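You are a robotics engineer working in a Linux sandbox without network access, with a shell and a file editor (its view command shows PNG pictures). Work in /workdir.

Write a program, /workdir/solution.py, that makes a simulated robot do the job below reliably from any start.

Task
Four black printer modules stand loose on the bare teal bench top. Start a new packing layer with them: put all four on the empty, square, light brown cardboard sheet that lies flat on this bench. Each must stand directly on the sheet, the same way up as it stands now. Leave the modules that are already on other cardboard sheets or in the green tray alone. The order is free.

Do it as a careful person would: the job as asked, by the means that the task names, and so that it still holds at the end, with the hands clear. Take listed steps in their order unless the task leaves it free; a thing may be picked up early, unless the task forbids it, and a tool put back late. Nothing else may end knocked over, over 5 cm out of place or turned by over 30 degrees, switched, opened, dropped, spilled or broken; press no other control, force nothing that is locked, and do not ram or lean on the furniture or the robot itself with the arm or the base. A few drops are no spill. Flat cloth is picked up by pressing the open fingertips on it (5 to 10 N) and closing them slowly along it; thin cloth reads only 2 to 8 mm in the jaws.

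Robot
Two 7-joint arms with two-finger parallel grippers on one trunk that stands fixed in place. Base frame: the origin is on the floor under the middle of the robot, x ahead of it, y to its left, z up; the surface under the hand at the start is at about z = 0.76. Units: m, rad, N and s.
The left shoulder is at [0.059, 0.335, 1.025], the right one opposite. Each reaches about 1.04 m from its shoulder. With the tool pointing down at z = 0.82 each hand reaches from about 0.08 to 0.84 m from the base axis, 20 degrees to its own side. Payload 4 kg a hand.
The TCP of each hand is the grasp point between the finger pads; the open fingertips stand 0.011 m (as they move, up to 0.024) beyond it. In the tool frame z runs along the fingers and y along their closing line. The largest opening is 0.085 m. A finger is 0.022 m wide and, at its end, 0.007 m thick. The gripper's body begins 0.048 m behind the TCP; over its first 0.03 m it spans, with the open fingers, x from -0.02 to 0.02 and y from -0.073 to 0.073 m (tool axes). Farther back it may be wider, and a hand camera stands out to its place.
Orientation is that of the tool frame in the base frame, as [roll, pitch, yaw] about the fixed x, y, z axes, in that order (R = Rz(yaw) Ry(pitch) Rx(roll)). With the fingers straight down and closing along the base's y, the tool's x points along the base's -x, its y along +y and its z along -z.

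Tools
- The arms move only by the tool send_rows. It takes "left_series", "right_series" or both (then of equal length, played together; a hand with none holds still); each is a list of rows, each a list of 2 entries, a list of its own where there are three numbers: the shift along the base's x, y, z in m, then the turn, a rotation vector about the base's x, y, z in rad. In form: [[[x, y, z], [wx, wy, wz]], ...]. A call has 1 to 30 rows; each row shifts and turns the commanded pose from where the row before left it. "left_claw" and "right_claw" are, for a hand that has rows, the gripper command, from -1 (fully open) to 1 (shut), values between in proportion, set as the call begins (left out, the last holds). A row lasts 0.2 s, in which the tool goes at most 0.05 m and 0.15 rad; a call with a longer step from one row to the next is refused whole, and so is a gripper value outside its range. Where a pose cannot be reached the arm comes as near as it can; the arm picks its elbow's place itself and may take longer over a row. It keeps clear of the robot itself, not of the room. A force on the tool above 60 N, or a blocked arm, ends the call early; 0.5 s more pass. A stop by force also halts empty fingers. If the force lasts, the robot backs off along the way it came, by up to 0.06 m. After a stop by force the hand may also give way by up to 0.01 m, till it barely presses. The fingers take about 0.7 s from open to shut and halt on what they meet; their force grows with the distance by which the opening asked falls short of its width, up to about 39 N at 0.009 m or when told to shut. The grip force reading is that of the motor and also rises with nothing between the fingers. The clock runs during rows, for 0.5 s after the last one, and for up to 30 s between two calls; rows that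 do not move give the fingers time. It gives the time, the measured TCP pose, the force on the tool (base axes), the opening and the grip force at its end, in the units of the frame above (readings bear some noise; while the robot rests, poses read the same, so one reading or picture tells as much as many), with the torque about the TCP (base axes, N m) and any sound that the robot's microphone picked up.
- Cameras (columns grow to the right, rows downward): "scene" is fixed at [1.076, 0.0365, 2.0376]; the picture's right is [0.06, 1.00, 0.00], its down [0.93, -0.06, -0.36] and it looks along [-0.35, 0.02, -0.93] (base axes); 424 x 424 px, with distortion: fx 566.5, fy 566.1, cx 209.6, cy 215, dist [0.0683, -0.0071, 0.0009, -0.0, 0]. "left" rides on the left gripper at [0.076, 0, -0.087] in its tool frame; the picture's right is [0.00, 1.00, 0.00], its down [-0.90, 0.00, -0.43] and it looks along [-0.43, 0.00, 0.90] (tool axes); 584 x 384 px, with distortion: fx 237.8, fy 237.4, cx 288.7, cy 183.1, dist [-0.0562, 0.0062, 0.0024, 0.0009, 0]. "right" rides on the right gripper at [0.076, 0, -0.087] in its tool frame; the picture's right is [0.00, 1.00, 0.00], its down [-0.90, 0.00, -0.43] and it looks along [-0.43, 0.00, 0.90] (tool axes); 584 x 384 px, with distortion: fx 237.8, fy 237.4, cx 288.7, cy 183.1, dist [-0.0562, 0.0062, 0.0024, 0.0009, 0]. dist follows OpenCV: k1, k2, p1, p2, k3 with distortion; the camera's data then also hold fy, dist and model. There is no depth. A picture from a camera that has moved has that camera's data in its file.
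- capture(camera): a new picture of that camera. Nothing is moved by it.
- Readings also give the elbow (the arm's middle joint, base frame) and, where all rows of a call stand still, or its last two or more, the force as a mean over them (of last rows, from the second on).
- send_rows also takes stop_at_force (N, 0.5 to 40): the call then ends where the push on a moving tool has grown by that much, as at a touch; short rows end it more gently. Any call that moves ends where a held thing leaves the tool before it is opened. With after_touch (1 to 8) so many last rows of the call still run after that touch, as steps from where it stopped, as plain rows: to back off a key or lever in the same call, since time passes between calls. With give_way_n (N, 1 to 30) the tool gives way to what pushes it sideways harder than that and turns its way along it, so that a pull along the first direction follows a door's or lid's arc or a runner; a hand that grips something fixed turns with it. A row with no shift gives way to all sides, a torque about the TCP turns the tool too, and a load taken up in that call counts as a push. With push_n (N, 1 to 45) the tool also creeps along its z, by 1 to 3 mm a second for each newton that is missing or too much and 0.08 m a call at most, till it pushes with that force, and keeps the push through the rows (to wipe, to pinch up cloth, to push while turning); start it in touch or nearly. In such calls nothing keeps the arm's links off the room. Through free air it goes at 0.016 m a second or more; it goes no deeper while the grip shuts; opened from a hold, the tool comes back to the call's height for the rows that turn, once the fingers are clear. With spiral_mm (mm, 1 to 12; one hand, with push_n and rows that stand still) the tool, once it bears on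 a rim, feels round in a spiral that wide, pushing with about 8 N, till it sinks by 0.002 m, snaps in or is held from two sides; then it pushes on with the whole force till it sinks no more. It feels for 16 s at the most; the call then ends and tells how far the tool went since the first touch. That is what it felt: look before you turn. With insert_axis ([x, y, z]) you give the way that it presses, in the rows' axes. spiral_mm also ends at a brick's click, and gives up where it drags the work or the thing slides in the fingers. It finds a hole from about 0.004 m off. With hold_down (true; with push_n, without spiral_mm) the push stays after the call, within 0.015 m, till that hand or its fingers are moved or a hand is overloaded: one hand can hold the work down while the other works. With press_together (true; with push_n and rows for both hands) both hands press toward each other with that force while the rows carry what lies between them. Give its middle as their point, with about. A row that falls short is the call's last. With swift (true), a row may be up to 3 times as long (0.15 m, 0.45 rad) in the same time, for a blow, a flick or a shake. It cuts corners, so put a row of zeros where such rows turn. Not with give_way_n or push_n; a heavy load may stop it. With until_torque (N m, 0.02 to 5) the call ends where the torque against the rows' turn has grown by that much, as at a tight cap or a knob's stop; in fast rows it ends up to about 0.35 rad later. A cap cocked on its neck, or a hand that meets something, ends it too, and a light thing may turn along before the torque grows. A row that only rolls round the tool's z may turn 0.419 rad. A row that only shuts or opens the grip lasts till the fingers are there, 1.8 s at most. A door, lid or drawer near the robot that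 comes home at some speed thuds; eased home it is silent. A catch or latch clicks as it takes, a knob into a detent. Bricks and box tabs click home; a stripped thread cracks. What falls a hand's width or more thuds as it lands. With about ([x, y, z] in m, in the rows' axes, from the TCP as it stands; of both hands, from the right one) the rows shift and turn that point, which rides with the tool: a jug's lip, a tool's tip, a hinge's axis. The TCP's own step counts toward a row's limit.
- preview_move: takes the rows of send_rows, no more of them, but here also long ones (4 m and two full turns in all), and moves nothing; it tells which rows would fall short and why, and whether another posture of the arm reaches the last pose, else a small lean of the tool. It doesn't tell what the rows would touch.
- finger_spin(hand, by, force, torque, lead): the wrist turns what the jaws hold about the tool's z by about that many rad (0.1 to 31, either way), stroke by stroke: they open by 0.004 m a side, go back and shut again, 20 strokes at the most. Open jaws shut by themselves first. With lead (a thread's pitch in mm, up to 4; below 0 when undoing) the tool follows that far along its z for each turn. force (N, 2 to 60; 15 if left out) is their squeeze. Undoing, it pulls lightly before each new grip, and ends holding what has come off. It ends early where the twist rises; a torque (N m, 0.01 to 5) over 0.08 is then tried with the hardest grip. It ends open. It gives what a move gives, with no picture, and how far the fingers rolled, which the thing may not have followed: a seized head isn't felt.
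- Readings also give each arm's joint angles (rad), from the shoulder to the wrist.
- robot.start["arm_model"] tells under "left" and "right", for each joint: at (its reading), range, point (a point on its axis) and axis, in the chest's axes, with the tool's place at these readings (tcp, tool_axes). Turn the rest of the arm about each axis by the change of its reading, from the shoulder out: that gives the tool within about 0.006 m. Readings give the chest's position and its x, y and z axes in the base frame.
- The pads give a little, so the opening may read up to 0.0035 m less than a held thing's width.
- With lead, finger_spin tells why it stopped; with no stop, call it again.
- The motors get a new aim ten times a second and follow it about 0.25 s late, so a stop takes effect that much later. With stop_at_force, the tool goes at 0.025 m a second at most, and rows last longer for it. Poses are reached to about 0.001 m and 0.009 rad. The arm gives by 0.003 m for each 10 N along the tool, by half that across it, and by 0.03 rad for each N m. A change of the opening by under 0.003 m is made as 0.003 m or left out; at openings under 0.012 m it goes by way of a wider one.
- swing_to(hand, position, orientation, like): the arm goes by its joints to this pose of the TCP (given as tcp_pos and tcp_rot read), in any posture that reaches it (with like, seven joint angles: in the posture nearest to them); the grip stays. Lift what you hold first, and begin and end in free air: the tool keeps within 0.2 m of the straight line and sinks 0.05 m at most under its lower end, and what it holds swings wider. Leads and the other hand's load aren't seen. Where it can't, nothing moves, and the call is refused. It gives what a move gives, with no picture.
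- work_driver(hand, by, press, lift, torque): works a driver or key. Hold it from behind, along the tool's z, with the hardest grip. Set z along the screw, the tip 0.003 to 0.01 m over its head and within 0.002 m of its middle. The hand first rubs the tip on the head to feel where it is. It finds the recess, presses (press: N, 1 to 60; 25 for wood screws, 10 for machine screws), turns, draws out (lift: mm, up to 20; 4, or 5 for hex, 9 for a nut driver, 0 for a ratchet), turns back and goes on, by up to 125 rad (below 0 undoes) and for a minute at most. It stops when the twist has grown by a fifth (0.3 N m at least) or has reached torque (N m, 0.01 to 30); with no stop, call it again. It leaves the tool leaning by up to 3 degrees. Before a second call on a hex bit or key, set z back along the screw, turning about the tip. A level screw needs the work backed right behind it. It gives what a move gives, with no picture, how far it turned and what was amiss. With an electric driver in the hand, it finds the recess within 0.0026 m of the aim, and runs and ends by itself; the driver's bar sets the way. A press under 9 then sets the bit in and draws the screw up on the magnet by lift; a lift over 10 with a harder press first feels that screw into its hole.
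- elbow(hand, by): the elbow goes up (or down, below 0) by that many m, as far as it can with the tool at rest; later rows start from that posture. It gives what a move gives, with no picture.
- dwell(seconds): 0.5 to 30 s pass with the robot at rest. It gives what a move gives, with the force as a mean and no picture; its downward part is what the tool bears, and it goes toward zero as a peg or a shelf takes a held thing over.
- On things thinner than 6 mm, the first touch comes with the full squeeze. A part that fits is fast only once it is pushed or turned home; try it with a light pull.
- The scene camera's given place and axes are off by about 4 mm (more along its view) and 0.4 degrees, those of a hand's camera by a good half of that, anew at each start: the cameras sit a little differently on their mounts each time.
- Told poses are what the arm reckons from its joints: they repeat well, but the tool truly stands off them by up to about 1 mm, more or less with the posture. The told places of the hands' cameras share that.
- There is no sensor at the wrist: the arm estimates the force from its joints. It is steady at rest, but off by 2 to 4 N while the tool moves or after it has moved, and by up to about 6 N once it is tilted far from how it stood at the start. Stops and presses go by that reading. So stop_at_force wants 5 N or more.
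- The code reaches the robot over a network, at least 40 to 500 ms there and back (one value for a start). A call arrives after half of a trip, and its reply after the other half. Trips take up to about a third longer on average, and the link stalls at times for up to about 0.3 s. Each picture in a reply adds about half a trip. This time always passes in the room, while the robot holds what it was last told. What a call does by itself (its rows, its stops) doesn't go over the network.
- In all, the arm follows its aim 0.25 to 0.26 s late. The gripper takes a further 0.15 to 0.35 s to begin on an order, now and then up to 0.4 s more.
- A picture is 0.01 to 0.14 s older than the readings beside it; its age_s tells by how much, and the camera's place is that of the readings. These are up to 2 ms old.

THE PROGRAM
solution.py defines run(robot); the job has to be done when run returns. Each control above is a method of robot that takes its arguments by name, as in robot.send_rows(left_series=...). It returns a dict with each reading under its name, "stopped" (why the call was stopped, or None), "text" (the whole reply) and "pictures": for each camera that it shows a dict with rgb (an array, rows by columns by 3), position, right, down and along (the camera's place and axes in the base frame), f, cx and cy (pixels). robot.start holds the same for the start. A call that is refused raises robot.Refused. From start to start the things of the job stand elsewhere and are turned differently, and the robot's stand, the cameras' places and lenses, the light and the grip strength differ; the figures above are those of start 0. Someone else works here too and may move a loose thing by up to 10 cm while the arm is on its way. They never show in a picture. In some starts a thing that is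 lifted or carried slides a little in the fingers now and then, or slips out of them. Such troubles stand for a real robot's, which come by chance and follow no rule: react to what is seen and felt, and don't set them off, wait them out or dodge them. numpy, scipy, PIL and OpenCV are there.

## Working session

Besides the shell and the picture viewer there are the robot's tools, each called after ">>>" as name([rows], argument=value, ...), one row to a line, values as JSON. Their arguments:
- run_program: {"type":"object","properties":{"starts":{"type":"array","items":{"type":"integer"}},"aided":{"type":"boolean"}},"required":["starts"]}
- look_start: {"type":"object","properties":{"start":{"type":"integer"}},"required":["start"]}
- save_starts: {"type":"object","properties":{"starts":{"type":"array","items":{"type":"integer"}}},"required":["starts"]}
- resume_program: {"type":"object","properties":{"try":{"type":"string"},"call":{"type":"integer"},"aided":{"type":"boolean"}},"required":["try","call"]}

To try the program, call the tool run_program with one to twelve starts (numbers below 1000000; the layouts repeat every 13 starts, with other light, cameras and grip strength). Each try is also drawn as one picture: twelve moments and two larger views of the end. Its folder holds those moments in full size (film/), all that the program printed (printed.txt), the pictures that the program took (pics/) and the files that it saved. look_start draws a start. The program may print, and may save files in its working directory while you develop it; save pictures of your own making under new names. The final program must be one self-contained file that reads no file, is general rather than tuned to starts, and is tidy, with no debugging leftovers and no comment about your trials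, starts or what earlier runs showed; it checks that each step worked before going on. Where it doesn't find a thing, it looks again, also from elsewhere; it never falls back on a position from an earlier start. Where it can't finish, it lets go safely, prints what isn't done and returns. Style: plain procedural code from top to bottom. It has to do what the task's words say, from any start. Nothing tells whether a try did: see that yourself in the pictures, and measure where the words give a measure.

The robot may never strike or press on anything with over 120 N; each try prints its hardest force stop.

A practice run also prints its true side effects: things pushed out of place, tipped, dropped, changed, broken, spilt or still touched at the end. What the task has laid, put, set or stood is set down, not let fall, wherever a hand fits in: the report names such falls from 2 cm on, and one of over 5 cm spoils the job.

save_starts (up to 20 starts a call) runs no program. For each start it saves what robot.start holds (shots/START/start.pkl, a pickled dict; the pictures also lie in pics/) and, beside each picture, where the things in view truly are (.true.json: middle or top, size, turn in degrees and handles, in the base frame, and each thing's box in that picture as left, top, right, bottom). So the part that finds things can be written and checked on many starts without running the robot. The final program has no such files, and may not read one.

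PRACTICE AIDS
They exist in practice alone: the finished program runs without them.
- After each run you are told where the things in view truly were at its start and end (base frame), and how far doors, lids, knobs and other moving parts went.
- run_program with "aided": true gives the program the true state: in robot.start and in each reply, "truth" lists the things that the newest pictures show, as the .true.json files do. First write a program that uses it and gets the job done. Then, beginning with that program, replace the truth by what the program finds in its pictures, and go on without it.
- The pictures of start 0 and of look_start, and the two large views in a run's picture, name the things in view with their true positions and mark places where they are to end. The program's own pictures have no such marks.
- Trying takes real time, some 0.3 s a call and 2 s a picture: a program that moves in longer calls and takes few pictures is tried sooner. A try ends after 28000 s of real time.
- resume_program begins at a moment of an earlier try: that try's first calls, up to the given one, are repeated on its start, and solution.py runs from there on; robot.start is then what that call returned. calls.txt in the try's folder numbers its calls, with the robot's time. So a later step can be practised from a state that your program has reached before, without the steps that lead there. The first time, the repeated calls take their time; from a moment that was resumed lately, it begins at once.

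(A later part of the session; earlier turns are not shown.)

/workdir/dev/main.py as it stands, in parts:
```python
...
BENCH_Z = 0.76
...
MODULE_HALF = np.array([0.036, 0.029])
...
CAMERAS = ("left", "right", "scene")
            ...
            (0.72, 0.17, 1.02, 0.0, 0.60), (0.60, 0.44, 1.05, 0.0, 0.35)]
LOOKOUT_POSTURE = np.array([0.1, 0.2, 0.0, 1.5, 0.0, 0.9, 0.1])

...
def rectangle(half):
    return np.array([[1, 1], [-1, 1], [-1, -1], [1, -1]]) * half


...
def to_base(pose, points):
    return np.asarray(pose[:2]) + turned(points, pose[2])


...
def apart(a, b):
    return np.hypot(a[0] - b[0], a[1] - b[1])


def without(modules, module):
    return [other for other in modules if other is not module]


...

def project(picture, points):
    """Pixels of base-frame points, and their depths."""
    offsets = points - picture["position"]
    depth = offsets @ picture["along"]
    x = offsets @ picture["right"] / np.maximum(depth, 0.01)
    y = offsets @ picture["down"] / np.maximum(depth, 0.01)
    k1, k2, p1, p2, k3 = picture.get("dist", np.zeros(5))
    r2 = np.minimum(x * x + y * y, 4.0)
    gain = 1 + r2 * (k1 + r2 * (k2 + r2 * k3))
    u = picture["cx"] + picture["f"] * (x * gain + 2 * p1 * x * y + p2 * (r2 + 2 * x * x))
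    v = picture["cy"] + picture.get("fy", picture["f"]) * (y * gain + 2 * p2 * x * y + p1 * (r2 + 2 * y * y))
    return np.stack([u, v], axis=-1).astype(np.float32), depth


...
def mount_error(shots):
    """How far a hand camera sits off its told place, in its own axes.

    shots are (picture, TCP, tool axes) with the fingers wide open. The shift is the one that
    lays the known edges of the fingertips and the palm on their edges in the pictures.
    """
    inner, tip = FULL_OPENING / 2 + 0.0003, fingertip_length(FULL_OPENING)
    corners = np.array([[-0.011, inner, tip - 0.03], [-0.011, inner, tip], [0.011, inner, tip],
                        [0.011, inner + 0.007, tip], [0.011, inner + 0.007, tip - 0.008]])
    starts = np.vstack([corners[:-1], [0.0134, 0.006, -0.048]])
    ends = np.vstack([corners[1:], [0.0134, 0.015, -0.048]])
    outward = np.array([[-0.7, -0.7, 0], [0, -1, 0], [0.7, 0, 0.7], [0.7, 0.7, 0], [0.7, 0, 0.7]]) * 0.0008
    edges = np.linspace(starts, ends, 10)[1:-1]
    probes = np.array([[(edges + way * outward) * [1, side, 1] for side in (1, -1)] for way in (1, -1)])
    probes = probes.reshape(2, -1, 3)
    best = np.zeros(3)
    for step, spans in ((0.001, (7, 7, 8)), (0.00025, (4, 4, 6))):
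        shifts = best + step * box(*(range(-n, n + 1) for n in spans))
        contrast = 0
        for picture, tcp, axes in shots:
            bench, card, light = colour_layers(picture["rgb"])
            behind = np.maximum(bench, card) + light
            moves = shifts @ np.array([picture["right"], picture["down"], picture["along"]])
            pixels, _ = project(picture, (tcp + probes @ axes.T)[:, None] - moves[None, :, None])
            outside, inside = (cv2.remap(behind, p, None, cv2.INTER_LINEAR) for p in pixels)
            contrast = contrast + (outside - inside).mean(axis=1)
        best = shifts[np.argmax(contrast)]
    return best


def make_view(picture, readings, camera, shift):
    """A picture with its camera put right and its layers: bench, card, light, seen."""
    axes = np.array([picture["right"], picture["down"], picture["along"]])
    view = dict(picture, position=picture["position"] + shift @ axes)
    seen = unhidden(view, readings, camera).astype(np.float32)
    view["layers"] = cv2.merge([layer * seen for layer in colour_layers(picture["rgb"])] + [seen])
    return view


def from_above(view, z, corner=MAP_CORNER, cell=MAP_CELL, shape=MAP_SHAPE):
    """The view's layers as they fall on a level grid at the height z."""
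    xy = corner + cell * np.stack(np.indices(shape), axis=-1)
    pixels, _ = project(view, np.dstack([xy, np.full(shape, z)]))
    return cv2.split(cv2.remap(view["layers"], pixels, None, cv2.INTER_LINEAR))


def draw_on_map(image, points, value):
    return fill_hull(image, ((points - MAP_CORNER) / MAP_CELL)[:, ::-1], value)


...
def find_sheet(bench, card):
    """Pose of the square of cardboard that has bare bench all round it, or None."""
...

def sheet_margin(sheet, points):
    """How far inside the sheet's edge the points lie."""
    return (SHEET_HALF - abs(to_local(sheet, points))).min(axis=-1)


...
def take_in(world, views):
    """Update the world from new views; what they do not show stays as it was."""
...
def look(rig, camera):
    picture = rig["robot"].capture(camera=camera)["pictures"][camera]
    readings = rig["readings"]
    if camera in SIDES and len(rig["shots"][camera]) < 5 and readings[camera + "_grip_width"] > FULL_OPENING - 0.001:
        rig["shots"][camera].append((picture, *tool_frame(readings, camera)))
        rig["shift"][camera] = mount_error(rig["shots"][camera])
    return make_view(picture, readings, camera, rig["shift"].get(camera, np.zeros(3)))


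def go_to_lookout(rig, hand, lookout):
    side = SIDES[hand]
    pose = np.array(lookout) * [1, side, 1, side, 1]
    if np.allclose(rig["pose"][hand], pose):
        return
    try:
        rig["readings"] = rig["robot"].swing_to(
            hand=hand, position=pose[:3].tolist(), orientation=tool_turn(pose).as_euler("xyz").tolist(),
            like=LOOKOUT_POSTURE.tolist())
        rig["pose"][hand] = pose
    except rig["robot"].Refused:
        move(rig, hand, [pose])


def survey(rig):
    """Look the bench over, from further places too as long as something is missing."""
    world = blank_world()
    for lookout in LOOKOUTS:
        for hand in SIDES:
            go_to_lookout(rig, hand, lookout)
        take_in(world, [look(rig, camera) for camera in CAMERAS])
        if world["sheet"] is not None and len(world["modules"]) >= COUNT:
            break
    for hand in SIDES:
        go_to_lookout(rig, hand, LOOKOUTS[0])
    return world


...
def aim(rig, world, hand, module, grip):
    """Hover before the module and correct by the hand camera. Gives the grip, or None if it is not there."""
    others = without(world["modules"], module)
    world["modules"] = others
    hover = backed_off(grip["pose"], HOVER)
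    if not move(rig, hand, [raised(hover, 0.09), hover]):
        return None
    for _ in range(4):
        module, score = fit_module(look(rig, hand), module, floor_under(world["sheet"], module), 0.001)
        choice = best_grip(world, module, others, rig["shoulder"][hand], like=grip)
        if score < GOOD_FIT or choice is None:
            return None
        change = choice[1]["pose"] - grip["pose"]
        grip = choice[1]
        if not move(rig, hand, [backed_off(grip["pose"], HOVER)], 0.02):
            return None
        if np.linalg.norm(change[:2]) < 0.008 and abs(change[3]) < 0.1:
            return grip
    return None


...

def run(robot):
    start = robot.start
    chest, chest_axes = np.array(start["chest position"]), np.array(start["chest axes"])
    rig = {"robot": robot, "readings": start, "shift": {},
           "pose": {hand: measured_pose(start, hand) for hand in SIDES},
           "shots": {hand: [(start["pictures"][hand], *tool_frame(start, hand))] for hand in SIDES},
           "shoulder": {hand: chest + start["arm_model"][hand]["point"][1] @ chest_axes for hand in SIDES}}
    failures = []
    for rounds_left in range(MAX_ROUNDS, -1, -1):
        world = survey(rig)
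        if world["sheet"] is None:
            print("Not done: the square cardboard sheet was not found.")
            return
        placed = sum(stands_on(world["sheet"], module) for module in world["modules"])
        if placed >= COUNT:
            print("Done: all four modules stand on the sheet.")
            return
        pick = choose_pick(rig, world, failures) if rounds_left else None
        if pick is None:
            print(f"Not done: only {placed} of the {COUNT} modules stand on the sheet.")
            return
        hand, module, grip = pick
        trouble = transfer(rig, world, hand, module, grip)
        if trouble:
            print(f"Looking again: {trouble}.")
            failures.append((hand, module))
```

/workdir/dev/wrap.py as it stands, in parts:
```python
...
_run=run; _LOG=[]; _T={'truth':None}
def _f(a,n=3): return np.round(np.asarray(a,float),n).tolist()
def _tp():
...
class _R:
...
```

View /workdir/dev/o.png

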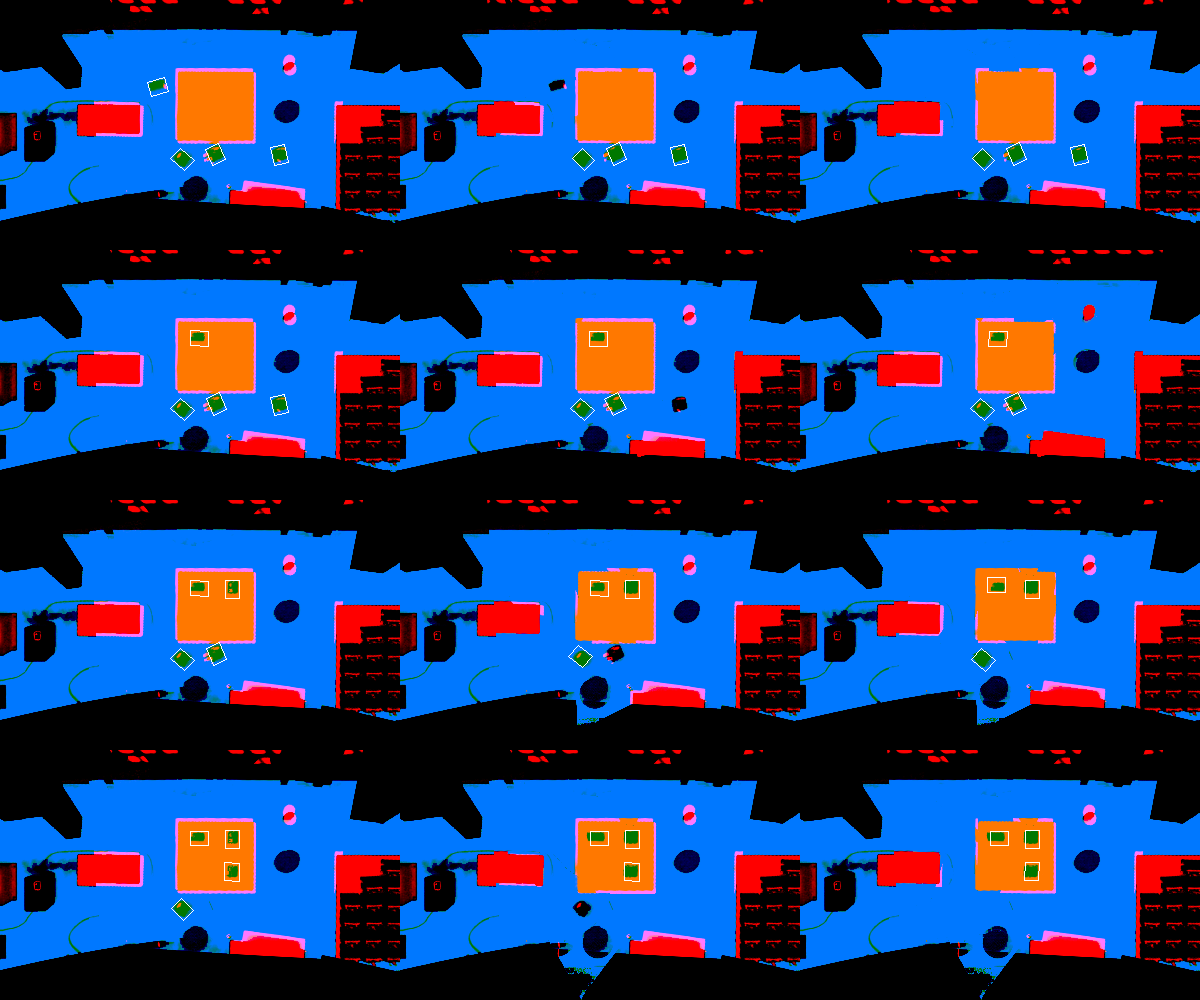

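```bash
cd /workdir; python3 - <<'E'
s=open('dev/main.py').read()
s=s.replace('''def sheet_margin(sheet, points):''','''def scene_error(hand_views, scene_view):
    """How far the scene camera sits off, in its own axes, judged by where the hand cameras see the sheet."""
    near, far = (find_sheet(*np.max([from_above(view, BENCH_Z) for view in views], axis=0)[:2])
                 for views in (hand_views, [scene_view]))
    if near is None or far is None or apart(near, far) > 0.04:
        return np.zeros(3)
    return camera_axes(scene_view)[:, :2] @ (near - far)[:2]


def sheet_margin(sheet, points):''')
s=s.replace('''def project(picture, points):''','''def camera_axes(picture):
    return np.array([picture["right"], picture["down"], picture["along"]])


def project(picture, points):''')
s=s.replace('''moves = shifts @ np.array([picture["right"], picture["down"], picture["along"]])''','''moves = shifts @ camera_axes(picture)''')
s=s.replace('''    axes = np.array([picture["right"], picture["down"], picture["along"]])
    view = dict(picture, position=picture["position"] + shift @ axes)''','''    view = dict(picture, position=picture["position"] + shift @ camera_axes(picture))''')
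s=s.replace('''    return make_view(picture, readings, camera, rig["shift"].get(camera, np.zeros(3)))
''','''    return make_view(picture, readings, camera, rig["shift"][camera])
''')
s=s.replace('''        take_in(world, [look(rig, camera) for camera in CAMERAS])
        if world["sheet"] is not None and len''','''        *hand_views, scene_view = (look(rig, camera) for camera in CAMERAS)
        error = scene_error(hand_views, scene_view)
        rig["shift"]["scene"] += error
        scene_view["position"] += error @ camera_axes(scene_view)
        take_in(world, hand_views + [scene_view])
        if world["sheet"] is not None and len''')
s=s.replace('''"readings": start, "shift": {},''','''"readings": start, "shift": {camera: np.zeros(3) for camera in CAMERAS},''')
s=s.replace('''    others = without(world["modules"], module)
    world["modules"] = others
    hover''','''    others = world["modules"] = without(world["modules"], module)
    draw_on_map(world["bench"], to_base(module, rectangle(MODULE_HALF + 0.022)), 1)
    hover''')
s=s.replace("LOOKOUT_POSTURE = np.array([0.1, 0.2, 0.0, 1.5, 0.0, 0.9, 0.1])","LOOKOUT_POSTURE = [0.0, 0.15, 0.0, 1.58, -0.08, 0.92, 0.16]").replace("like=LOOKOUT_POSTURE.tolist()","like=LOOKOUT_POSTURE")
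open('dev/main.py','w').write(s)
w=open('dev/wrap.py').read()
w=w.replace("def run(robot):\n    try: _run(_R(robot))\n    finally: _pk.dump(_LOG,open('log.pkl','wb'))","def run(robot):\n    try: _run(_R(robot))\n    finally: _pk.dump(_LOG,open('log.pkl','wb')); print('.'*3000)")
open('dev/wrap.py','w').write(w.replace("; print('.'*3000)",""))
E
cat dev/main.py dev/wrap.py > solution.py; python3 -c "import solution"
```

```text
(no output)
```

```bash
cd /workdir; python3 - <<'E'
w=open('dev/wrap.py').read()
w=w.replace("print(","_say(")
w=w.replace("def _f(a,n=3)","_TXT=[]; _print=print\ndef _say(*a): _TXT.append(' '.join(map(str,a)))\ndef print(*a): _say('>>',*a); _print(*a)\ndef _f(a,n=3)")
w=w.replace("finally: _pk.dump(_LOG,open('log.pkl','wb'))","finally: _pk.dump(_LOG,open('log.pkl','wb')); open('dev.txt','w').write('\\n'.join(_TXT)+'\\n')")
open('dev/wrap.py','w').write(w)
E
cat dev/main.py dev/wrap.py > solution.py; python3 -c "import solution"
```

```text
(no output)
```

>>> run_program(starts=[1,2,3,4,5,6], aided=true)

```text
start 1: the program ran to its end; ended at 140 s after 90 calls; force stops 0; side effects: none; picture: runs/006_start1/film.png
truly, at the start (base frame, m): printer module middle [0.567, -0.4, 0.776], turned 52.0 degrees; square cardboard sheet middle [0.671, 0.052, 0.761], turned 92.0 degrees; printer module middle [0.882, 0.278, 0.776], turned -51.0 degrees; printer module middle [0.876, 0.037, 0.776], turned 109.0 degrees; tested printer module middle [0.886, -0.125, 0.776], turned 93.0 degrees; screw jar lid middle [0.53, 0.35, 0.814], turned -90.0 degrees; screw jar middle [0.53, 0.35, 0.789], turned -90.0 degrees; spare screw tray middle [0.7, 0.35, 0.767], turned -90.0 degrees; cardboard offcut middle [0.73, -0.362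, 0.761], turned -91.0 degrees; screwdriver cord middle [0.807, -0.388, 0.766]
truly, at the end (base frame, m): printer module middle [0.612, -0.018, 0.779], turned 91.0 degrees; square cardboard sheet middle [0.671, 0.052, 0.761], turned 92.0 degrees; printer module middle [0.608, 0.118, 0.779], turned -88.0 degrees; printer module middle [0.73, 0.123, 0.779], turned 93.0 degrees; tested printer module middle [0.738, -0.014, 0.779], turned 91.0 degrees; screw jar lid middle [0.53, 0.35, 0.814], turned -90.0 degrees; screw jar middle [0.53, 0.35, 0.789], turned -90.0 degrees; spare screw tray middle [0.7, 0.35, 0.767], turned -90.0 degrees; cardboard offcut middle [0.73, -0.362, 0.761], turned -91.0 degrees; screwdriver cord middle [0.807, -0.388, 0.766]
truly, parts that move: supply switch turns from -11 (shut) to 11 (open) degrees: 11 at the start, 11 to 11 on the way, 11 at the end; screwdriver speed dial turns from -50 (shut) to 50 (open) degrees: 50 at the start, 50 to 50 on the way, 50 at the end; direction switch slides from 0 (shut) to 8 (open) mm: -0 at the start, -0 to -0 on the way, -0 at the end; start lever turns from 0 (shut) to 5 (open) degrees: -0 at the start, -0 to -0 on the way, -0 at the end; screwdriver bit turns from 0 (shut) to 360 (open) degrees: 0 at the start, 0 to 0 on the way, 0 at the end
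Done: all four modules stand on the sheet.

start 2: the program ran to its end; ended at 187 s after 119 calls; force stops 0; side effects: pcb work was pushed out of place; card far was pushed out of place; picture: runs/006_start2/film.png
truly, at the start (base frame, m): printer module middle [0.474, -0.235, 0.776], turned 145.0 degrees; square cardboard sheet middle [0.678, 0.065, 0.761], turned -90.0 degrees; printer module middle [0.883, 0.204, 0.776], turned 8.0 degrees; printer module middle [0.884, 0.058, 0.776], turned -143.0 degrees; tested printer module middle [0.819, -0.134, 0.776], turned 82.0 degrees; screw jar lid middle [0.53, 0.35, 0.814], turned -90.0 degrees; screw jar middle [0.53, 0.35, 0.789], turned -90.0 degrees; spare screw tray middle [0.7, 0.35, 0.767], turned -90.0 degrees; cardboard offcut middle [0.73, -0.362, 0.761], turned -91.0 degrees; screwdriver cord middle [0.807, -0.388, 0.766]
truly, at the end (base frame, m): printer module middle [0.733, 0.086, 0.779], turned 177.0 degrees; square cardboard sheet middle [0.798, 0.15, 0.761], turned -93.0 degrees; printer module middle [0.74, 0.224, 0.779], turned -3.0 degrees; printer module middle [0.872, 0.216, 0.779], turned -93.0 degrees; tested printer module middle [0.858, 0.08, 0.779], turned 86.0 degrees; screw jar lid middle [0.53, 0.35, 0.814], turned -90.0 degrees; screw jar middle [0.53, 0.35, 0.789], turned -90.0 degrees; spare screw tray middle [0.706, 0.368, 0.767], turned -83.0 degrees; cardboard offcut middle [0.73, -0.362, 0.761], turned -91.0 degrees; screwdriver cord middle [0.807, -0.388, 0.766]
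truly, parts that move: start lever turns from 0 (shut) to 5 (open) degrees: -0 at the start, -0 to -0 on the way, -0 at the end; direction switch slides from 0 (shut) to 8 (open) mm: -0 at the start, -0 to -0 on the way, -0 at the end; screwdriver bit turns from 0 (shut) to 360 (open) degrees: 0 at the start, 0 to 0 on the way, 0 at the end
Looking again: the module did not get to its slot.
Done: all four modules stand on the sheet.

start 3: the program ran to its end; ended at 152 s after 94 calls; force stops 0; side effects: none; picture: runs/006_start3/film.png
truly, at the start (base frame, m): printer module middle [0.487, -0.067, 0.776], turned 158.0 degrees; square cardboard sheet middle [0.781, 0.115, 0.761], turned -151.0 degrees; printer module middle [0.923, 0.433, 0.776], turned 176.0 degrees; printer module middle [0.97, 0.156, 0.776], turned 95.0 degrees; tested printer module middle [0.89, -0.075, 0.776], turned -3.0 degrees; screw jar lid middle [0.58, 0.4, 0.814], turned -90.0 degrees; screw jar middle [0.58, 0.4, 0.789], turned -90.0 degrees; spare screw tray middle [0.75, 0.4, 0.767], turned -90.0 degrees; cardboard offcut middle [0.78, -0.312, 0.761], turned -91.0 degrees; screwdriver cord middle [0.857, -0.338, 0.766]
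truly, at the end (base frame, m): printer module middle [0.692, 0.137, 0.779], turned -150.0 degrees; square cardboard sheet middle [0.781, 0.115, 0.761], turned -151.0 degrees; printer module middle [0.81, 0.203, 0.779], turned -149.0 degrees; printer module middle [0.867, 0.089, 0.779], turned 119.0 degrees; tested printer module middle [0.747, 0.03, 0.779], turned 31.0 degrees; screw jar lid middle [0.58, 0.4, 0.814], turned -90.0 degrees; screw jar middle [0.58, 0.4, 0.789], turned -90.0 degrees; spare screw tray middle [0.75, 0.4, 0.767], turned -90.0 degrees; cardboard offcut middle [0.78, -0.312, 0.761], turned -91.0 degrees
truly, parts that move: start lever turns from 0 (shut) to 5 (open) degrees: -0 at the start, -0 to -0 on the way, -0 at the end; screwdriver bit turns from 0 (shut) to 360 (open) degrees: 0 at the start, 0 to 0 on the way, 0 at the end; direction switch slides from 0 (shut) to 8 (open) mm: -0 at the start, -0 to -0 on the way, -0 at the end
Done: all four modules stand on the sheet.

start 4: the program ran to its end; ended at 161 s after 94 calls; force stops 0; side effects: none; picture: runs/006_start4/film.png
truly, at the start (base frame, m): printer module middle [0.415, -0.171, 0.776], turned -37.0 degrees; square cardboard sheet middle [0.654, 0.136, 0.761], turned 180.0 degrees; printer module middle [0.882, 0.298, 0.776], turned -11.0 degrees; printer module middle [0.88, 0.14, 0.776], turned 151.0 degrees; tested printer module middle [0.807, -0.071, 0.776], turned 157.0 degrees; screw jar lid middle [0.53, 0.35, 0.814], turned -90.0 degrees; screw jar middle [0.53, 0.35, 0.789], turned -90.0 degrees; spare screw tray middle [0.7, 0.35, 0.767], turned -90.0 degrees; cardboard offcut middle [0.73, -0.362, 0.761], turned -91.0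 degrees; screwdriver cord middle [0.807, -0.388, 0.766]; printer module middle [0.843, 0.59, 0.779], turned 90.0 degrees; small module board middle [0.862, 0.59, 0.786], turned 90.0 degrees
truly, at the end (base frame, m): printer module middle [0.586, 0.073, 0.779], turned -1.0 degrees; square cardboard sheet middle [0.654, 0.136, 0.761], turned 180.0 degrees; printer module middle [0.722, 0.199, 0.779], turned 1.0 degrees; printer module middle [0.719, 0.065, 0.779], turned 179.0 degrees; tested printer module middle [0.583, 0.2, 0.779], turned -180.0 degrees; screw jar lid middle [0.53, 0.35, 0.814], turned -90.0 degrees; screw jar middle [0.53, 0.35, 0.789], turned -90.0 degrees; spare screw tray middle [0.7, 0.35, 0.767], turned -90.0 degrees; cardboard offcut middle [0.73, -0.362, 0.761], turned -91.0 degrees; screwdriver cord middle [0.807, -0.388, 0.766]
truly, parts that move: start lever turns from 0 (shut) to 5 (open) degrees: -0 at the start, -0 to -0 on the way, -0 at the end
Done: all four modules stand on the sheet.

start 5: the program ran to its end; ended at 153 s after 92 calls; force stops 0; side effects: none; picture: runs/006_start5/film.png
truly, at the start (base frame, m): printer module middle [0.483, -0.398, 0.776], turned -11.0 degrees; square cardboard sheet middle [0.661, 0.078, 0.761], turned 14.0 degrees; printer module middle [0.842, 0.383, 0.776], turned 145.0 degrees; printer module middle [0.882, 0.058, 0.776], turned -166.0 degrees; tested printer module middle [0.877, -0.091, 0.776], turned -109.0 degrees; screw jar lid middle [0.53, 0.35, 0.814], turned -90.0 degrees; screw jar middle [0.53, 0.35, 0.789], turned -90.0 degrees; spare screw tray middle [0.7, 0.35, 0.767], turned -90.0 degrees; cardboard offcut middle [0.73, -0.362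, 0.761], turned -91.0 degrees; screwdriver cord middle [0.807, -0.388, 0.766]
truly, at the end (base frame, m): printer module middle [0.581, 0.121, 0.779], turned 14.0 degrees; square cardboard sheet middle [0.661, 0.078, 0.761], turned 14.0 degrees; printer module middle [0.71, 0.153, 0.779], turned -167.0 degrees; printer module middle [0.612, -0.012, 0.779], turned -167.0 degrees; tested printer module middle [0.743, 0.033, 0.779], turned -76.0 degrees; screw jar lid middle [0.53, 0.35, 0.814], turned -90.0 degrees; screw jar middle [0.53, 0.35, 0.789], turned -90.0 degrees; spare screw tray middle [0.7, 0.35, 0.767], turned -90.0 degrees; cardboard offcut middle [0.73, -0.362, 0.761], turned -91.0 degrees; screwdriver cord middle [0.807, -0.388, 0.766]
truly, parts that move: supply switch turns from -11 (shut) to 11 (open) degrees: 11 at the start, 11 to 11 on the way, 11 at the end; screwdriver speed dial turns from -50 (shut) to 50 (open) degrees: 50 at the start, 50 to 50 on the way, 50 at the end; start lever turns from 0 (shut) to 5 (open) degrees: -0 at the start, -0 to -0 on the way, -0 at the end; screwdriver bit turns from 0 (shut) to 360 (open) degrees: 0 at the start, 0 to 0 on the way, 0 at the end
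Done: all four modules stand on the sheet.

start 6: the program ran to its end; ended at 249 s after 144 calls; force stops 0; side effects: none; picture: runs/006_start6/film.png
truly, at the start (base frame, m): printer module middle [0.412, -0.141, 0.776], turned -96.0 degrees; square cardboard sheet middle [0.704, 0.163, 0.761], turned 179.0 degrees; printer module middle [0.889, 0.427, 0.776], turned 45.0 degrees; printer module middle [0.91, 0.15, 0.776], turned -70.0 degrees; tested printer module middle [0.696, -0.072, 0.776], turned 43.0 degrees; screw jar lid middle [0.53, 0.4, 0.814], turned -90.0 degrees; screw jar middle [0.53, 0.4, 0.789], turned -90.0 degrees; cardboard offcut middle [0.73, -0.312, 0.761], turned -91.0 degrees; screwdriver cord middle [0.807, -0.338, 0.766]; spare screw tray middle [0.7, 0.4, 0.767], turned -90.0 degrees
truly, at the end (base frame, m): printer module middle [0.642, 0.223, 0.779], turned -91.0 degrees; square cardboard sheet middle [0.704, 0.163, 0.761], turned 179.0 degrees; printer module middle [0.78, 0.22, 0.779], turned 1.0 degrees; printer module middle [0.783, 0.094, 0.779], turned -93.0 degrees; tested printer module middle [0.635, 0.104, 0.779], turned -1.0 degrees; screw jar lid middle [0.53, 0.4, 0.814], turned -90.0 degrees; screw jar middle [0.53, 0.4, 0.789], turned -90.0 degrees; spare screw tray middle [0.7, 0.4, 0.767], turned -90.0 degrees; cardboard offcut middle [0.73, -0.312, 0.761], turned -91.0 degrees; screwdriver cord middle [0.807, -0.338, 0.766]; supply switch middle [0.767, -0.558, 0.819], turned to 11.0 degrees (shut -11.0, open 11.0)
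truly, parts that move: supply switch turns from -11 (shut) to 11 (open) degrees: 11 at the start, 11 to 11 on the way, 11 at the end; start lever turns from 0 (shut) to 5 (open) degrees: -0 at the start, -0 to -0 on the way, -0 at the end; screwdriver bit turns from 0 (shut) to 360 (open) degrees: 0 at the start, 0 to 0 on the way, 0 at the end; direction switch slides from 0 (shut) to 8 (open) mm: -0 at the start, -0 to -0 on the way, -0 at the end
Done: all four modules stand on the sheet.
```

```bash
cd /workdir; sed -E 's/ q\[[^]]*\]//; s/stopped in row/STOP/; s/the force on the tool changed.*/F/' runs/006_start2/dev.txt | cut -c1-200 | head -70
```

```text
  #1 7.5 swing l n0 [0.58, 0.3, 1.12, -0.146, 0.503] F[0.7, -1.6, 0.0] w0.0851
  #2 15.2 swing r n0 [0.58, -0.3, 1.12, 0.154, 0.498] F[1.2, 0.9, 0.6] w0.0851
WORLD [0.682, 0.068, 1.553] [[0.474, -0.234, 2.513], [0.884, 0.206, 0.14], [0.82, -0.132, 1.396], [0.878, 0.066, -2.478]] 1.3s
PICK left [0.884, 0.206, 0.14] {'pose': [0.884, 0.206, 0.788, 0.14, 0.524], 'height': 0.028, 'width': 0.057, 'opening': 0.075, 'module': [0.0, 0.0, 0.0]} 1.9s
  #6 23.2 send_ l n12 [0.854, 0.202, 0.84, 0.138, 0.527] F[2.9, -0.6, -0.5] w0.0851
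  FIT [0.883, 0.204, 0.175] 0.75 err [-0.0, -0.0] 2deg z0.776 t0
  #8 24.9 send_ l n1 [0.854, 0.199, 0.84, 0.174, 0.527] F[2.6, 1.1, -0.1] w0.0851
  #9 26.0 send_ l n1 [0.854, 0.199, 0.84, 0.173, 0.527] F[2.3, 1.3, -0.2] w0.0752
  #10 29.2 send_ l n12 [0.884, 0.204, 0.789, 0.174, 0.527] F[2.3, -0.9, 0.2] w0.0752
  #11 31.1 send_ l n1 [0.884, 0.204, 0.789, 0.175, 0.529] F[1.7, -0.3, 1.8] w0.058
  #12 32.2 send_ l n2 [0.883, 0.204, 0.802, 0.175, 0.527] F[3.3, -0.6, -1.9] w0.058
  HELD [([0.882, 0.205, 0.157], 0.79, 0)]
WORLD [0.678, 0.068, 1.553] [[0.474, -0.234, 2.513], [0.82, -0.132, 1.414], [0.878, 0.066, -2.478]] 0.9s
  ROUTE -0.69 [[0.883, 0.204, 0.788, 0.175, 0.524], [0.75, 0.171, 0.79, 0.175, 0.524], [0.616, 0.137, 0.791, -0.017, 0.524]] 0.015
  #16 38.1 send_ l n15 [0.617, 0.138, 0.804, -0.016, 0.524] F[3.4, -0.2, -0.1] w0.0576
  HELD [([0.616, 0.138, 0.0], 0.797, 0)]
WORLD [0.678, 0.068, 1.553] [[0.474, -0.234, 2.513], [0.82, -0.132, 1.414], [0.878, 0.066, -2.478]] 0.7s
  #20 42.7 send_ l n10 [0.618, 0.137, 0.786, -0.017, 0.521] F[1.8, -1.1, 2.8] w0.0576
  #21 44.1 send_ l n1 [0.617, 0.136, 0.784, -0.017, 0.524] F[2.9, 0.0, 0.2] w0.0752
  #22 45.8 send_ l n5 [0.587, 0.137, 0.836, -0.017, 0.524] F[3.1, -0.3, 0.1] w0.0752
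  #23 47.4 send_ l n4 [0.587, 0.137, 0.967, -0.016, 0.525] F[2.5, -0.3, -0.6] w0.0851
  #24 50.3 swing l n0 [0.58, 0.3, 1.12, -0.147, 0.501] F[1.8, -0.7, -0.4] w0.0851
WORLD [0.682, 0.068, 1.553] [[0.616, 0.138, 0.0], [0.474, -0.234, 2.513], [0.82, -0.132, 1.414], [0.878, 0.066, -2.478]] 1.2s
PICK right [0.82, -0.132, 1.414] {'pose': [0.82, -0.132, 0.785, -0.157, 0.436], 'height': 0.025, 'width': 0.071, 'opening': 0.085, 'module': [0.0, 0.0, 1.571]} 1.5s
  #28 58.3 send_ r n12 [0.795, -0.128, 0.84, -0.157, 0.436] F[0.4, 0.1, 2.6] w0.0851
  FIT [0.821, -0.135, 1.431] 0.72 err [-0.7, -2.1] 0deg z0.776 t0
  #30 59.6 send_ r n1 [0.796, -0.132, 0.84, -0.14, 0.434] F[1.8, 0.0, 2.5] w0.0851
  #31 62.6 send_ r n12 [0.821, -0.135, 0.785, -0.14, 0.434] F[1.3, 2.0, 1.3] w0.0851
  #32 64.4 send_ r n1 [0.821, -0.135, 0.785, -0.14, 0.434] F[0.2, 2.2, 0.4] w0.0709
  #33 65.4 send_ r n2 [0.821, -0.135, 0.8, -0.14, 0.434] F[0.7, 1.8, -1.0] w0.0709
  HELD [([0.819, -0.135, 1.431], 0.791, 0)]
WORLD [0.682, 0.068, 1.553] [[0.618, 0.124, -3.142], [0.478, -0.232, 2.618], [0.882, 0.068, -2.496]] 0.7s
  ROUTE -0.58 [[0.821, -0.135, 0.785, -0.14, 0.436], [0.782, -0.068, 0.786, -0.14, 0.436], [0.744, -0.001, 0.788, -0.017, 0.436]] 0.015
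  #37 70.1 send_ r n9 [0.743, -0.002, 0.8, -0.014, 0.439] F[0.8, 1.4, 1.8] w0.0709
  HELD [([0.741, -0.001, 1.553], 0.791, 0)]
WORLD [0.682, 0.068, 1.553] [[0.618, 0.124, -3.142], [0.474, -0.23, 2.496], [0.882, 0.068, -2.496]] 0.9s
  #41 74.5 send_ r n10 [0.744, -0.001, 0.788, -0.016, 0.439] F[1.4, 0.4, 1.4] w0.0709 STOP 10 (right hand): F
  #42 75.9 send_ r n1 [0.744, -0.001, 0.788, -0.016, 0.439] F[1.3, 0.5, 0.9] w0.0851
  #43 77.3 send_ r n4 [0.718, -0.002, 0.842, -0.016, 0.44] F[-1.2, 1.2, -0.2] w0.0851
  #44 78.8 send_ r n4 [0.718, -0.002, 0.972, -0.016, 0.438] F[1.9, 1.0, -1.1] w0.0851
  #45 81.8 swing r n0 [0.58, -0.3, 1.12, 0.152, 0.502] F[1.1, 2.1, 0.3] w0.0851
WORLD [0.682, 0.068, 1.553] [[0.616, 0.138, 0.0], [0.474, -0.234, 2.513], [0.876, 0.066, -2.478], [0.758, 0.002, -1.553]] 1.2s
PICK right [0.474, -0.234, 2.513] {'pose': [0.474, -0.234, 0.787, -0.628, 0.175], 'height': 0.027, 'width': 0.057, 'opening': 0.075, 'module': [0.0, 0.0, 3.142]} 0.8s
  #49 87.7 send_ r n11 [0.466, -0.228, 0.846, -0.63, 0.175] F[0.0, 0.0, 0.5] w0.0851
  FIT [0.475, -0.236, 2.531] 0.81 err [-1.4, 0.2] -0deg z0.776 t0
  #51 89.0 send_ r n1 [0.467, -0.23, 0.846, -0.611, 0.175] F[0.9, 0.6, -0.2] w0.0851
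  #52 90.3 send_ r n1 [0.467, -0.23, 0.846, -0.611, 0.175] F[0.9, 0.3, -0.1] w0.0752
  #53 93.5 send_ r n13 [0.475, -0.237, 0.787, -0.611, 0.175] F[-0.1, -0.7, 0.3] w0.0752
  #54 95.5 send_ r n1 [0.475, -0.236, 0.788, -0.611, 0.175] F[0.2, -0.8, 0.3] w0.0597
  #55 96.5 send_ r n2 [0.476, -0.237, 0.803, -0.611, 0.175] F[1.1, -1.0, -2.1] w0.0597
  HELD [([0.474, -0.235, 2.531], 0.791, 0)]
WORLD [0.682, 0.068, 1.553] [[0.618, 0.124, -3.142], [0.758, 0.002, -1.553], [0.882, 0.068, -2.496]] 0.7s
  ROUTE -0.42 [[0.475, -0.236, 0.787, -0.611, 0.175], [0.547, -0.118, 0.788, -0.611, 0.175], [0.618, 0.001, 0.79, -0.017, 0.175]] 0.015
  #59 102.5 send_ r n18 [0.619, 0.0, 0.803, -0.021, 0.174] F[-0.1, -0.8, 2.4] w0.0597
  HELD [([0.618, 0.0, 3.142], 0.782, 8)]
WORLD [0.762, 0.144, 1.431] [[0.71, 0.228, -0.122], [0.9, 0.052, -1.868], [0.816, 0.072, 1.431]] 0.7s
  ROUTE 1.34 [[0.618, 0.001, 0.79, -0.017, 0.175], [0.623, 0.011, 0.79, -0.14, 0.175], [0.69, 0.085, 0.79, -0.14, 0.175]] 0.015
  #63 106.6 send_ r n10 [0.691, 0.084, 0.804, -0.135, 0.175] F[-0.4, -0.3, 1.8] w0.0597
  HELD [([0.69, 0.084, 3.019], 0.782, 6)]
WORLD [0.802, 0.152, 1.518] [[0.738, 0.212, -3.142], [0.862, 0.082, 1.536], [0.942, 0.058, -1.798]] 0.7s
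  #67 110.1 send_ r n10 [0.692, 0.083, 0.799, -0.138, 0.18] F[-0.5, 1.2, 1.6] w0.0597 STOP 7 (right hand): F
  #68 112.0 send_ r n8 [0.692, 0.085, 0.798, -0.142, 0.183] F[-0.3, 0.6, 0.7] w0.0597 STOP 6 (right hand): F
  #69 113.3 send_ r n1 [0.691, 0.084, 0.798, -0.141, 0.173] F[-0.2, 0.9, -0.3] w0.0745
  #70 114.9 send_ r n4 [0.68, 0.085, 0.857, -0.141, 0.174] F[-0.5, -0.3, -1.0] w0.0745
  #71 116.9 send_ r n4 [0.678, 0.084, 0.932, -0.141, 0.176] F[0.6, 1.5, 0.4] w0.0851 right hand out of reach, approached as far as the arm can: row 3 (row 3: joint 4 at its end (1 is at the shoulder);
>> Looking again: the module did not get to its slot.
  #72 121.7 swing r n0 [0.58, -0.3, 1.12, 0.15, 0.505] F[1.1, 2.3, 0.2] w0.0851
WORLD [0.802, 0.152, 1.518] [[0.686, 0.084, 2.967], [0.738, 0.212, -3.107], [0.862, 0.082, 1.536], [0.944, 0.06, -1.798]] 1.3s
PICK left [0.686, 0.084, 2.967] {'pose': [0.686, 0.084, 0.79, -0.175, 0.262], 'height': 0.027, 'width': 0.057, 'opening': 0.075, 'module': [0.0, 0.0, 3.142]} 0.4s
  #76 127.2 send_ l n11 [0.671, 0.086, 0.849, -0.171, 0.26] F[1.7, -0.1, -0.4] w0.0851
```

View /workdir/runs/006_start2/film.png

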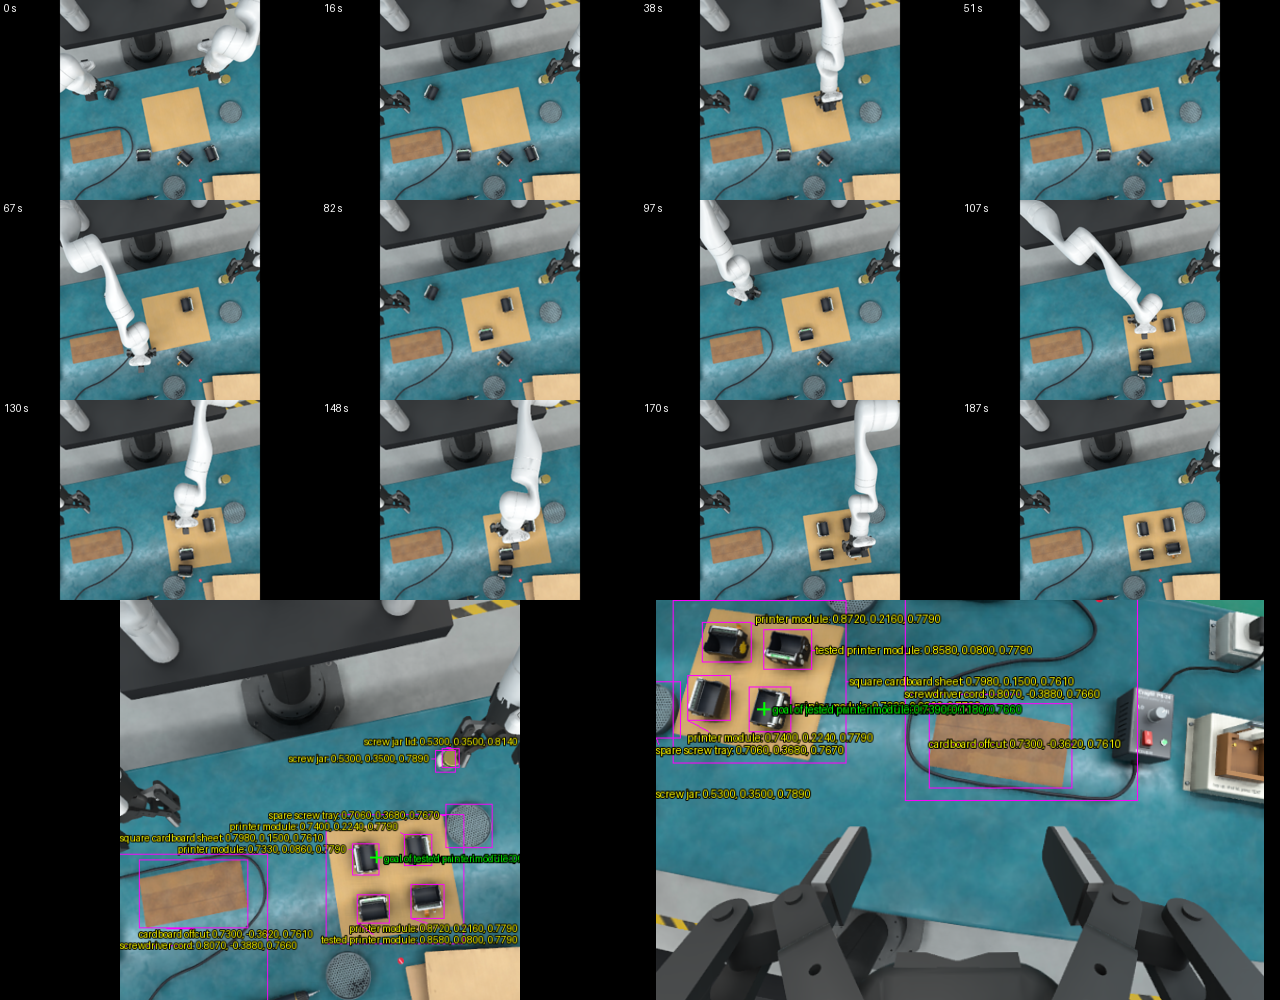

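```bash
cd /workdir; cat > dev/sum.sh <<'E'
#!/bin/bash
# compact log of a run folder
sed -E 's/ q\[[^]]*\]//; s/stopped in row/STOP/; s/\((left|right) hand\): the force on the tool changed.*/F/; s/send_ //; s/, /,/g' $1/dev.txt | cut -c1-${2:-190}
E
chmod +x dev/sum.sh; for s in 1 2 3 4 5 6; do echo "== $s"; grep -E "HELD|FIT" runs/006_start$s/dev.txt | sed -E 's/  HELD \[\(//; s/\)\]//; s/FIT \[[^]]*\]/FIT/' | tr '\n' '|' | sed 's/  FIT/\nFIT/g'; echo; done; dev/sum.sh runs/006_start6 | grep -E "WORLD|PICK|ROUTE|>>|reach"
```

```text
== 1

FIT 0.78 err [-1.0, -2.0] 1deg z0.776 t0|[0.566, -0.401, 0.908], 0.79, 0|[0.612, -0.018, 1.588], 0.791, 0|
FIT 0.68 err [-1.1, -1.9] 0deg z0.776 t0|[0.886, -0.126, 1.606], 0.79, 0|[0.737, -0.015, 1.588], 0.79, 0|
FIT 0.75 err [-0.8, 0.6] 0deg z0.776 t0|[0.881, 0.279, -0.89], 0.791, 0|[0.608, 0.118, -1.536], 0.791, 0|
FIT 0.73 err [-0.4, -0.4] 1deg z0.776 t0|[0.885, 0.039, 1.902], 0.79, 0|[0.737, 0.123, 1.623], 0.778, 9|
== 2

FIT 0.75 err [-0.0, -0.0] 2deg z0.776 t0|[0.882, 0.205, 0.157], 0.79, 0|[0.616, 0.138, 0.0], 0.797, 0|
FIT 0.72 err [-0.7, -2.1] 0deg z0.776 t0|[0.819, -0.135, 1.431], 0.791, 0|[0.741, -0.001, 1.553], 0.791, 0|
FIT 0.81 err [-1.4, 0.2] -0deg z0.776 t0|[0.474, -0.235, 2.531], 0.791, 0|[0.618, 0.0, 3.142], 0.782, 8|[0.69, 0.084, 3.019], 0.782, 6|
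FIT 0.82 err [-3.0, -0.4] 0deg z0.779 t0|[0.689, 0.083, 3.019], 0.794, 0|[0.733, 0.086, 3.089], 0.792, 1|
FIT 0.69 err [-1.2, 2.5] 2deg z0.777 t13|[0.937, 0.056, -1.798], 0.792, 13|[0.864, 0.217, -1.623], 0.817, 10|
== 3

FIT 0.77 err [-2.0, -0.1] -1deg z0.776 t0|[0.923, 0.434, 3.089], 0.791, 1|[0.81, 0.202, -2.601], 0.791, 1|
FIT 0.73 err [0.1, -1.0] 0deg z0.776 t0|[0.89, -0.075, -0.052], 0.791, 0|[0.752, 0.028, 0.524], 0.796, 1|
FIT 0.81 err [-2.2, 0.2] -1deg z0.776 t0|[0.488, -0.066, 2.758], 0.791, 1|[0.691, 0.136, -2.618], 0.792, 3|
FIT 0.73 err [-1.0, -1.0] 1deg z0.776 t0|
FIT 0.68 err [-0.0, -2.0] 1deg z0.776 t0|[0.98, 0.157, 1.676], 0.79, 0|[0.875, 0.096, 2.077], 0.789, 0|
== 4

FIT 0.79 err [1.0, 0.2] 0deg z0.776 t0|[0.883, 0.298, -0.192], 0.791, 0|[0.721, 0.2, 0.0], 0.791, 0|
FIT 0.74 err [-3.2, -0.3] 2deg z0.776 t0|[0.807, -0.069, 2.775], 0.791, 1|[0.583, 0.199, -3.142], 0.791, 1|
FIT 0.78 err [-1.8, -1.3] 2deg z0.776 t0|[0.886, 0.15, 2.653], 0.791, 10|[0.719, 0.073, 3.124], 0.79, 9|
FIT 0.55 err [-0.8, -0.6] 0deg z0.776 t0|[0.414, -0.172, -0.646], 0.791, 0|[0.586, 0.073, -0.017], 0.791, 0|
== 5

FIT 0.80 err [-2.2, -0.3] 1deg z0.776 t0|[0.842, 0.384, 2.548], 0.791, 2|[0.71, 0.153, -2.915], 0.791, 2|
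FIT 0.72 err [1.0, 0.2] 0deg z0.776 t0|[0.484, -0.397, -0.175], 0.792, 0|[0.581, 0.121, 0.244], 0.791, 0|
FIT 0.71 err [-1.4, 0.1] 0deg z0.776 t0|[0.88, 0.067, -2.915], 0.791, 2|[0.609, -0.002, -2.915], 0.79, 2|
FIT 0.68 err [-0.3, 0.9] 0deg z0.776 t0|[0.877, -0.09, -1.902], 0.79, 0|[0.743, 0.033, -1.326], 0.791, 0|
== 6

FIT 0.78 err [0.7, 0.7] 1deg z0.776 t0|
FIT 0.73 err [1.4, 0.0] 0deg z0.776 t0|[0.695, -0.072, 0.75], 0.791, 0|[0.635, 0.104, -0.017], 0.791, 0|
FIT 0.65 err [-2.1, 1.2] 2deg z0.776 t0|[0.901, 0.148, -1.222], 0.791, 1|[0.773, 0.096, -1.623], 0.79, 1|
FIT 0.79 err [0.7, 2.1] 0deg z0.776 t0|[0.888, 0.427, 0.785], 0.791, 0|[0.78, 0.222, 0.0], 0.79, 5|
FIT 0.66 err [-1.2, 1.9] 0deg z0.776 t0|[0.412, -0.141, -1.676], 0.791, 2|[0.642, 0.222, -1.588], 0.791, 2|
WORLD [0.706,0.164,-0.017] [[0.888,0.428,0.803],[0.698,-0.072,0.716],[0.902,0.15,-1.292]] 1.7s
WORLD [0.706,0.164,-0.017] [[0.416,-0.136,-1.658],[0.708,-0.082,-2.531],[0.9,0.418,-2.339],[0.902,0.15,-1.292]] 1.0s
PICK right [0.708,-0.082,-2.531] {'pose': [0.708,-0.082,0.787,0.611,0.262],'height': 0.027,'width': 0.057,'opening': 0.075,'module': [0.0,0.0,-3.142]} 1.7s
WORLD [0.706,0.164,-0.017] [[0.888,0.428,0.785],[0.9,0.15,-1.292],[0.416,-0.136,-1.658]] 1.3s
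  ROUTE -0.66 [[0.697,-0.071,0.787,0.75,0.262],[0.667,0.016,0.789,0.75,0.262],[0.637,0.102,0.79,-0.017,0.262]] 0.015
WORLD [0.706,0.164,-0.017] [[0.888,0.428,0.785],[0.9,0.15,-1.292],[0.416,-0.136,-1.658]] 1.1s
WORLD [0.706,0.164,-0.017] [[0.886,0.426,0.785],[0.636,0.09,-3.142],[0.9,0.15,-1.257]] 1.7s
WORLD [0.706,0.164,-0.017] [[0.636,0.1,-0.087],[0.416,-0.136,-1.693],[0.9,0.418,-2.339],[0.9,0.15,-1.257]] 1.1s
PICK left [0.9,0.15,-1.257] {'pose': [0.9,0.15,0.785,0.314,0.698],'height': 0.025,'width': 0.071,'opening': 0.085,'module': [0.0,0.0,-1.571]} 1.1s
WORLD [0.706,0.16,-0.017] [[0.638,0.104,-0.07],[0.9,0.418,-2.339],[0.416,-0.136,-1.693]] 1.0s
  ROUTE -0.94 [[0.901,0.149,0.785,0.384,0.698],[0.837,0.123,0.787,0.384,0.698],[0.773,0.096,0.788,-0.017,0.698]] 0.015
WORLD [0.706,0.16,-0.017] [[0.9,0.418,-2.339],[0.638,0.104,-0.07],[0.416,-0.136,-1.693]] 1.0s
WORLD [0.706,0.164,-0.017] [[0.634,0.09,-3.142],[0.886,0.428,0.803]] 1.7s
WORLD [0.706,0.164,-0.017] [[0.636,0.1,-0.087],[0.416,-0.136,-1.693],[0.9,0.418,-2.339]] 1.0s
WORLD [0.706,0.164,-0.017] [[0.888,0.426,0.838],[0.776,0.096,-1.676],[0.638,0.092,3.089],[0.416,-0.136,-1.693]] 1.6s
PICK left [0.888,0.426,0.838] {'pose': [0.888,0.426,0.788,0.838,0.698],'height': 0.028,'width': 0.057,'opening': 0.075,'module': [0.0,0.0,0.0]} 0.6s
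WORLD [0.71,0.16,-0.017] [[0.638,0.104,-0.052],[0.776,0.096,-1.676],[0.416,-0.136,-1.693]] 1.2s
  ROUTE -1.13 [[0.888,0.429,0.788,0.785,0.698],[0.834,0.325,0.789,0.785,0.698],[0.779,0.222,0.791,-0.017,0.698]] 0.015
WORLD [0.71,0.164,-0.017] [[0.638,0.104,-0.052],[0.776,0.096,-1.676],[0.416,-0.136,-1.693]] 1.2s
WORLD [0.706,0.164,-0.017] [[0.634,0.09,-3.142],[0.776,0.208,-3.107]] 1.7s
WORLD [0.706,0.164,-0.017] [[0.636,0.1,-0.087],[0.414,-0.138,-1.658],[0.776,0.206,-3.107]] 1.1s
WORLD [0.706,0.164,-0.017] [[0.78,0.222,-0.017],[0.776,0.098,-1.676],[0.64,0.094,-3.124],[0.414,-0.138,-1.658]] 1.7s
PICK left [0.414,-0.138,-1.658] {'pose': [0.414,-0.138,0.783,-0.087,0.175],'height': 0.023,'width': 0.071,'opening': 0.085,'module': [0.0,0.0,-1.571]} 0.3s
WORLD [0.71,0.16,-0.017] [[0.638,0.104,-0.07],[0.78,0.218,0.035],[0.776,0.098,-1.676]] 1.2s
  ROUTE 1.15 [[0.414,-0.14,0.783,-0.105,0.175],[0.622,0.283,0.785,-0.105,0.175],[0.643,0.224,0.786,-0.017,0.175]] 0.015
WORLD [0.71,0.16,-0.017] [[0.638,0.104,-0.052],[0.78,0.218,0.035],[0.776,0.098,-1.676]] 1.1s
WORLD [0.706,0.164,-0.017] [[0.636,0.09,-3.142],[0.644,0.224,-1.571],[0.778,0.224,0.0]] 1.7s
WORLD [0.706,0.164,-0.017] [[0.636,0.1,-0.087],[0.644,0.222,-1.571],[0.776,0.206,-3.107]] 1.1s
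WORLD [0.706,0.164,-0.017] [[0.63,0.224,1.536],[0.78,0.222,-0.017],[0.776,0.094,-1.588],[0.638,0.094,-3.124]] 1.6s
>> Done: all four modules stand on the sheet.
```

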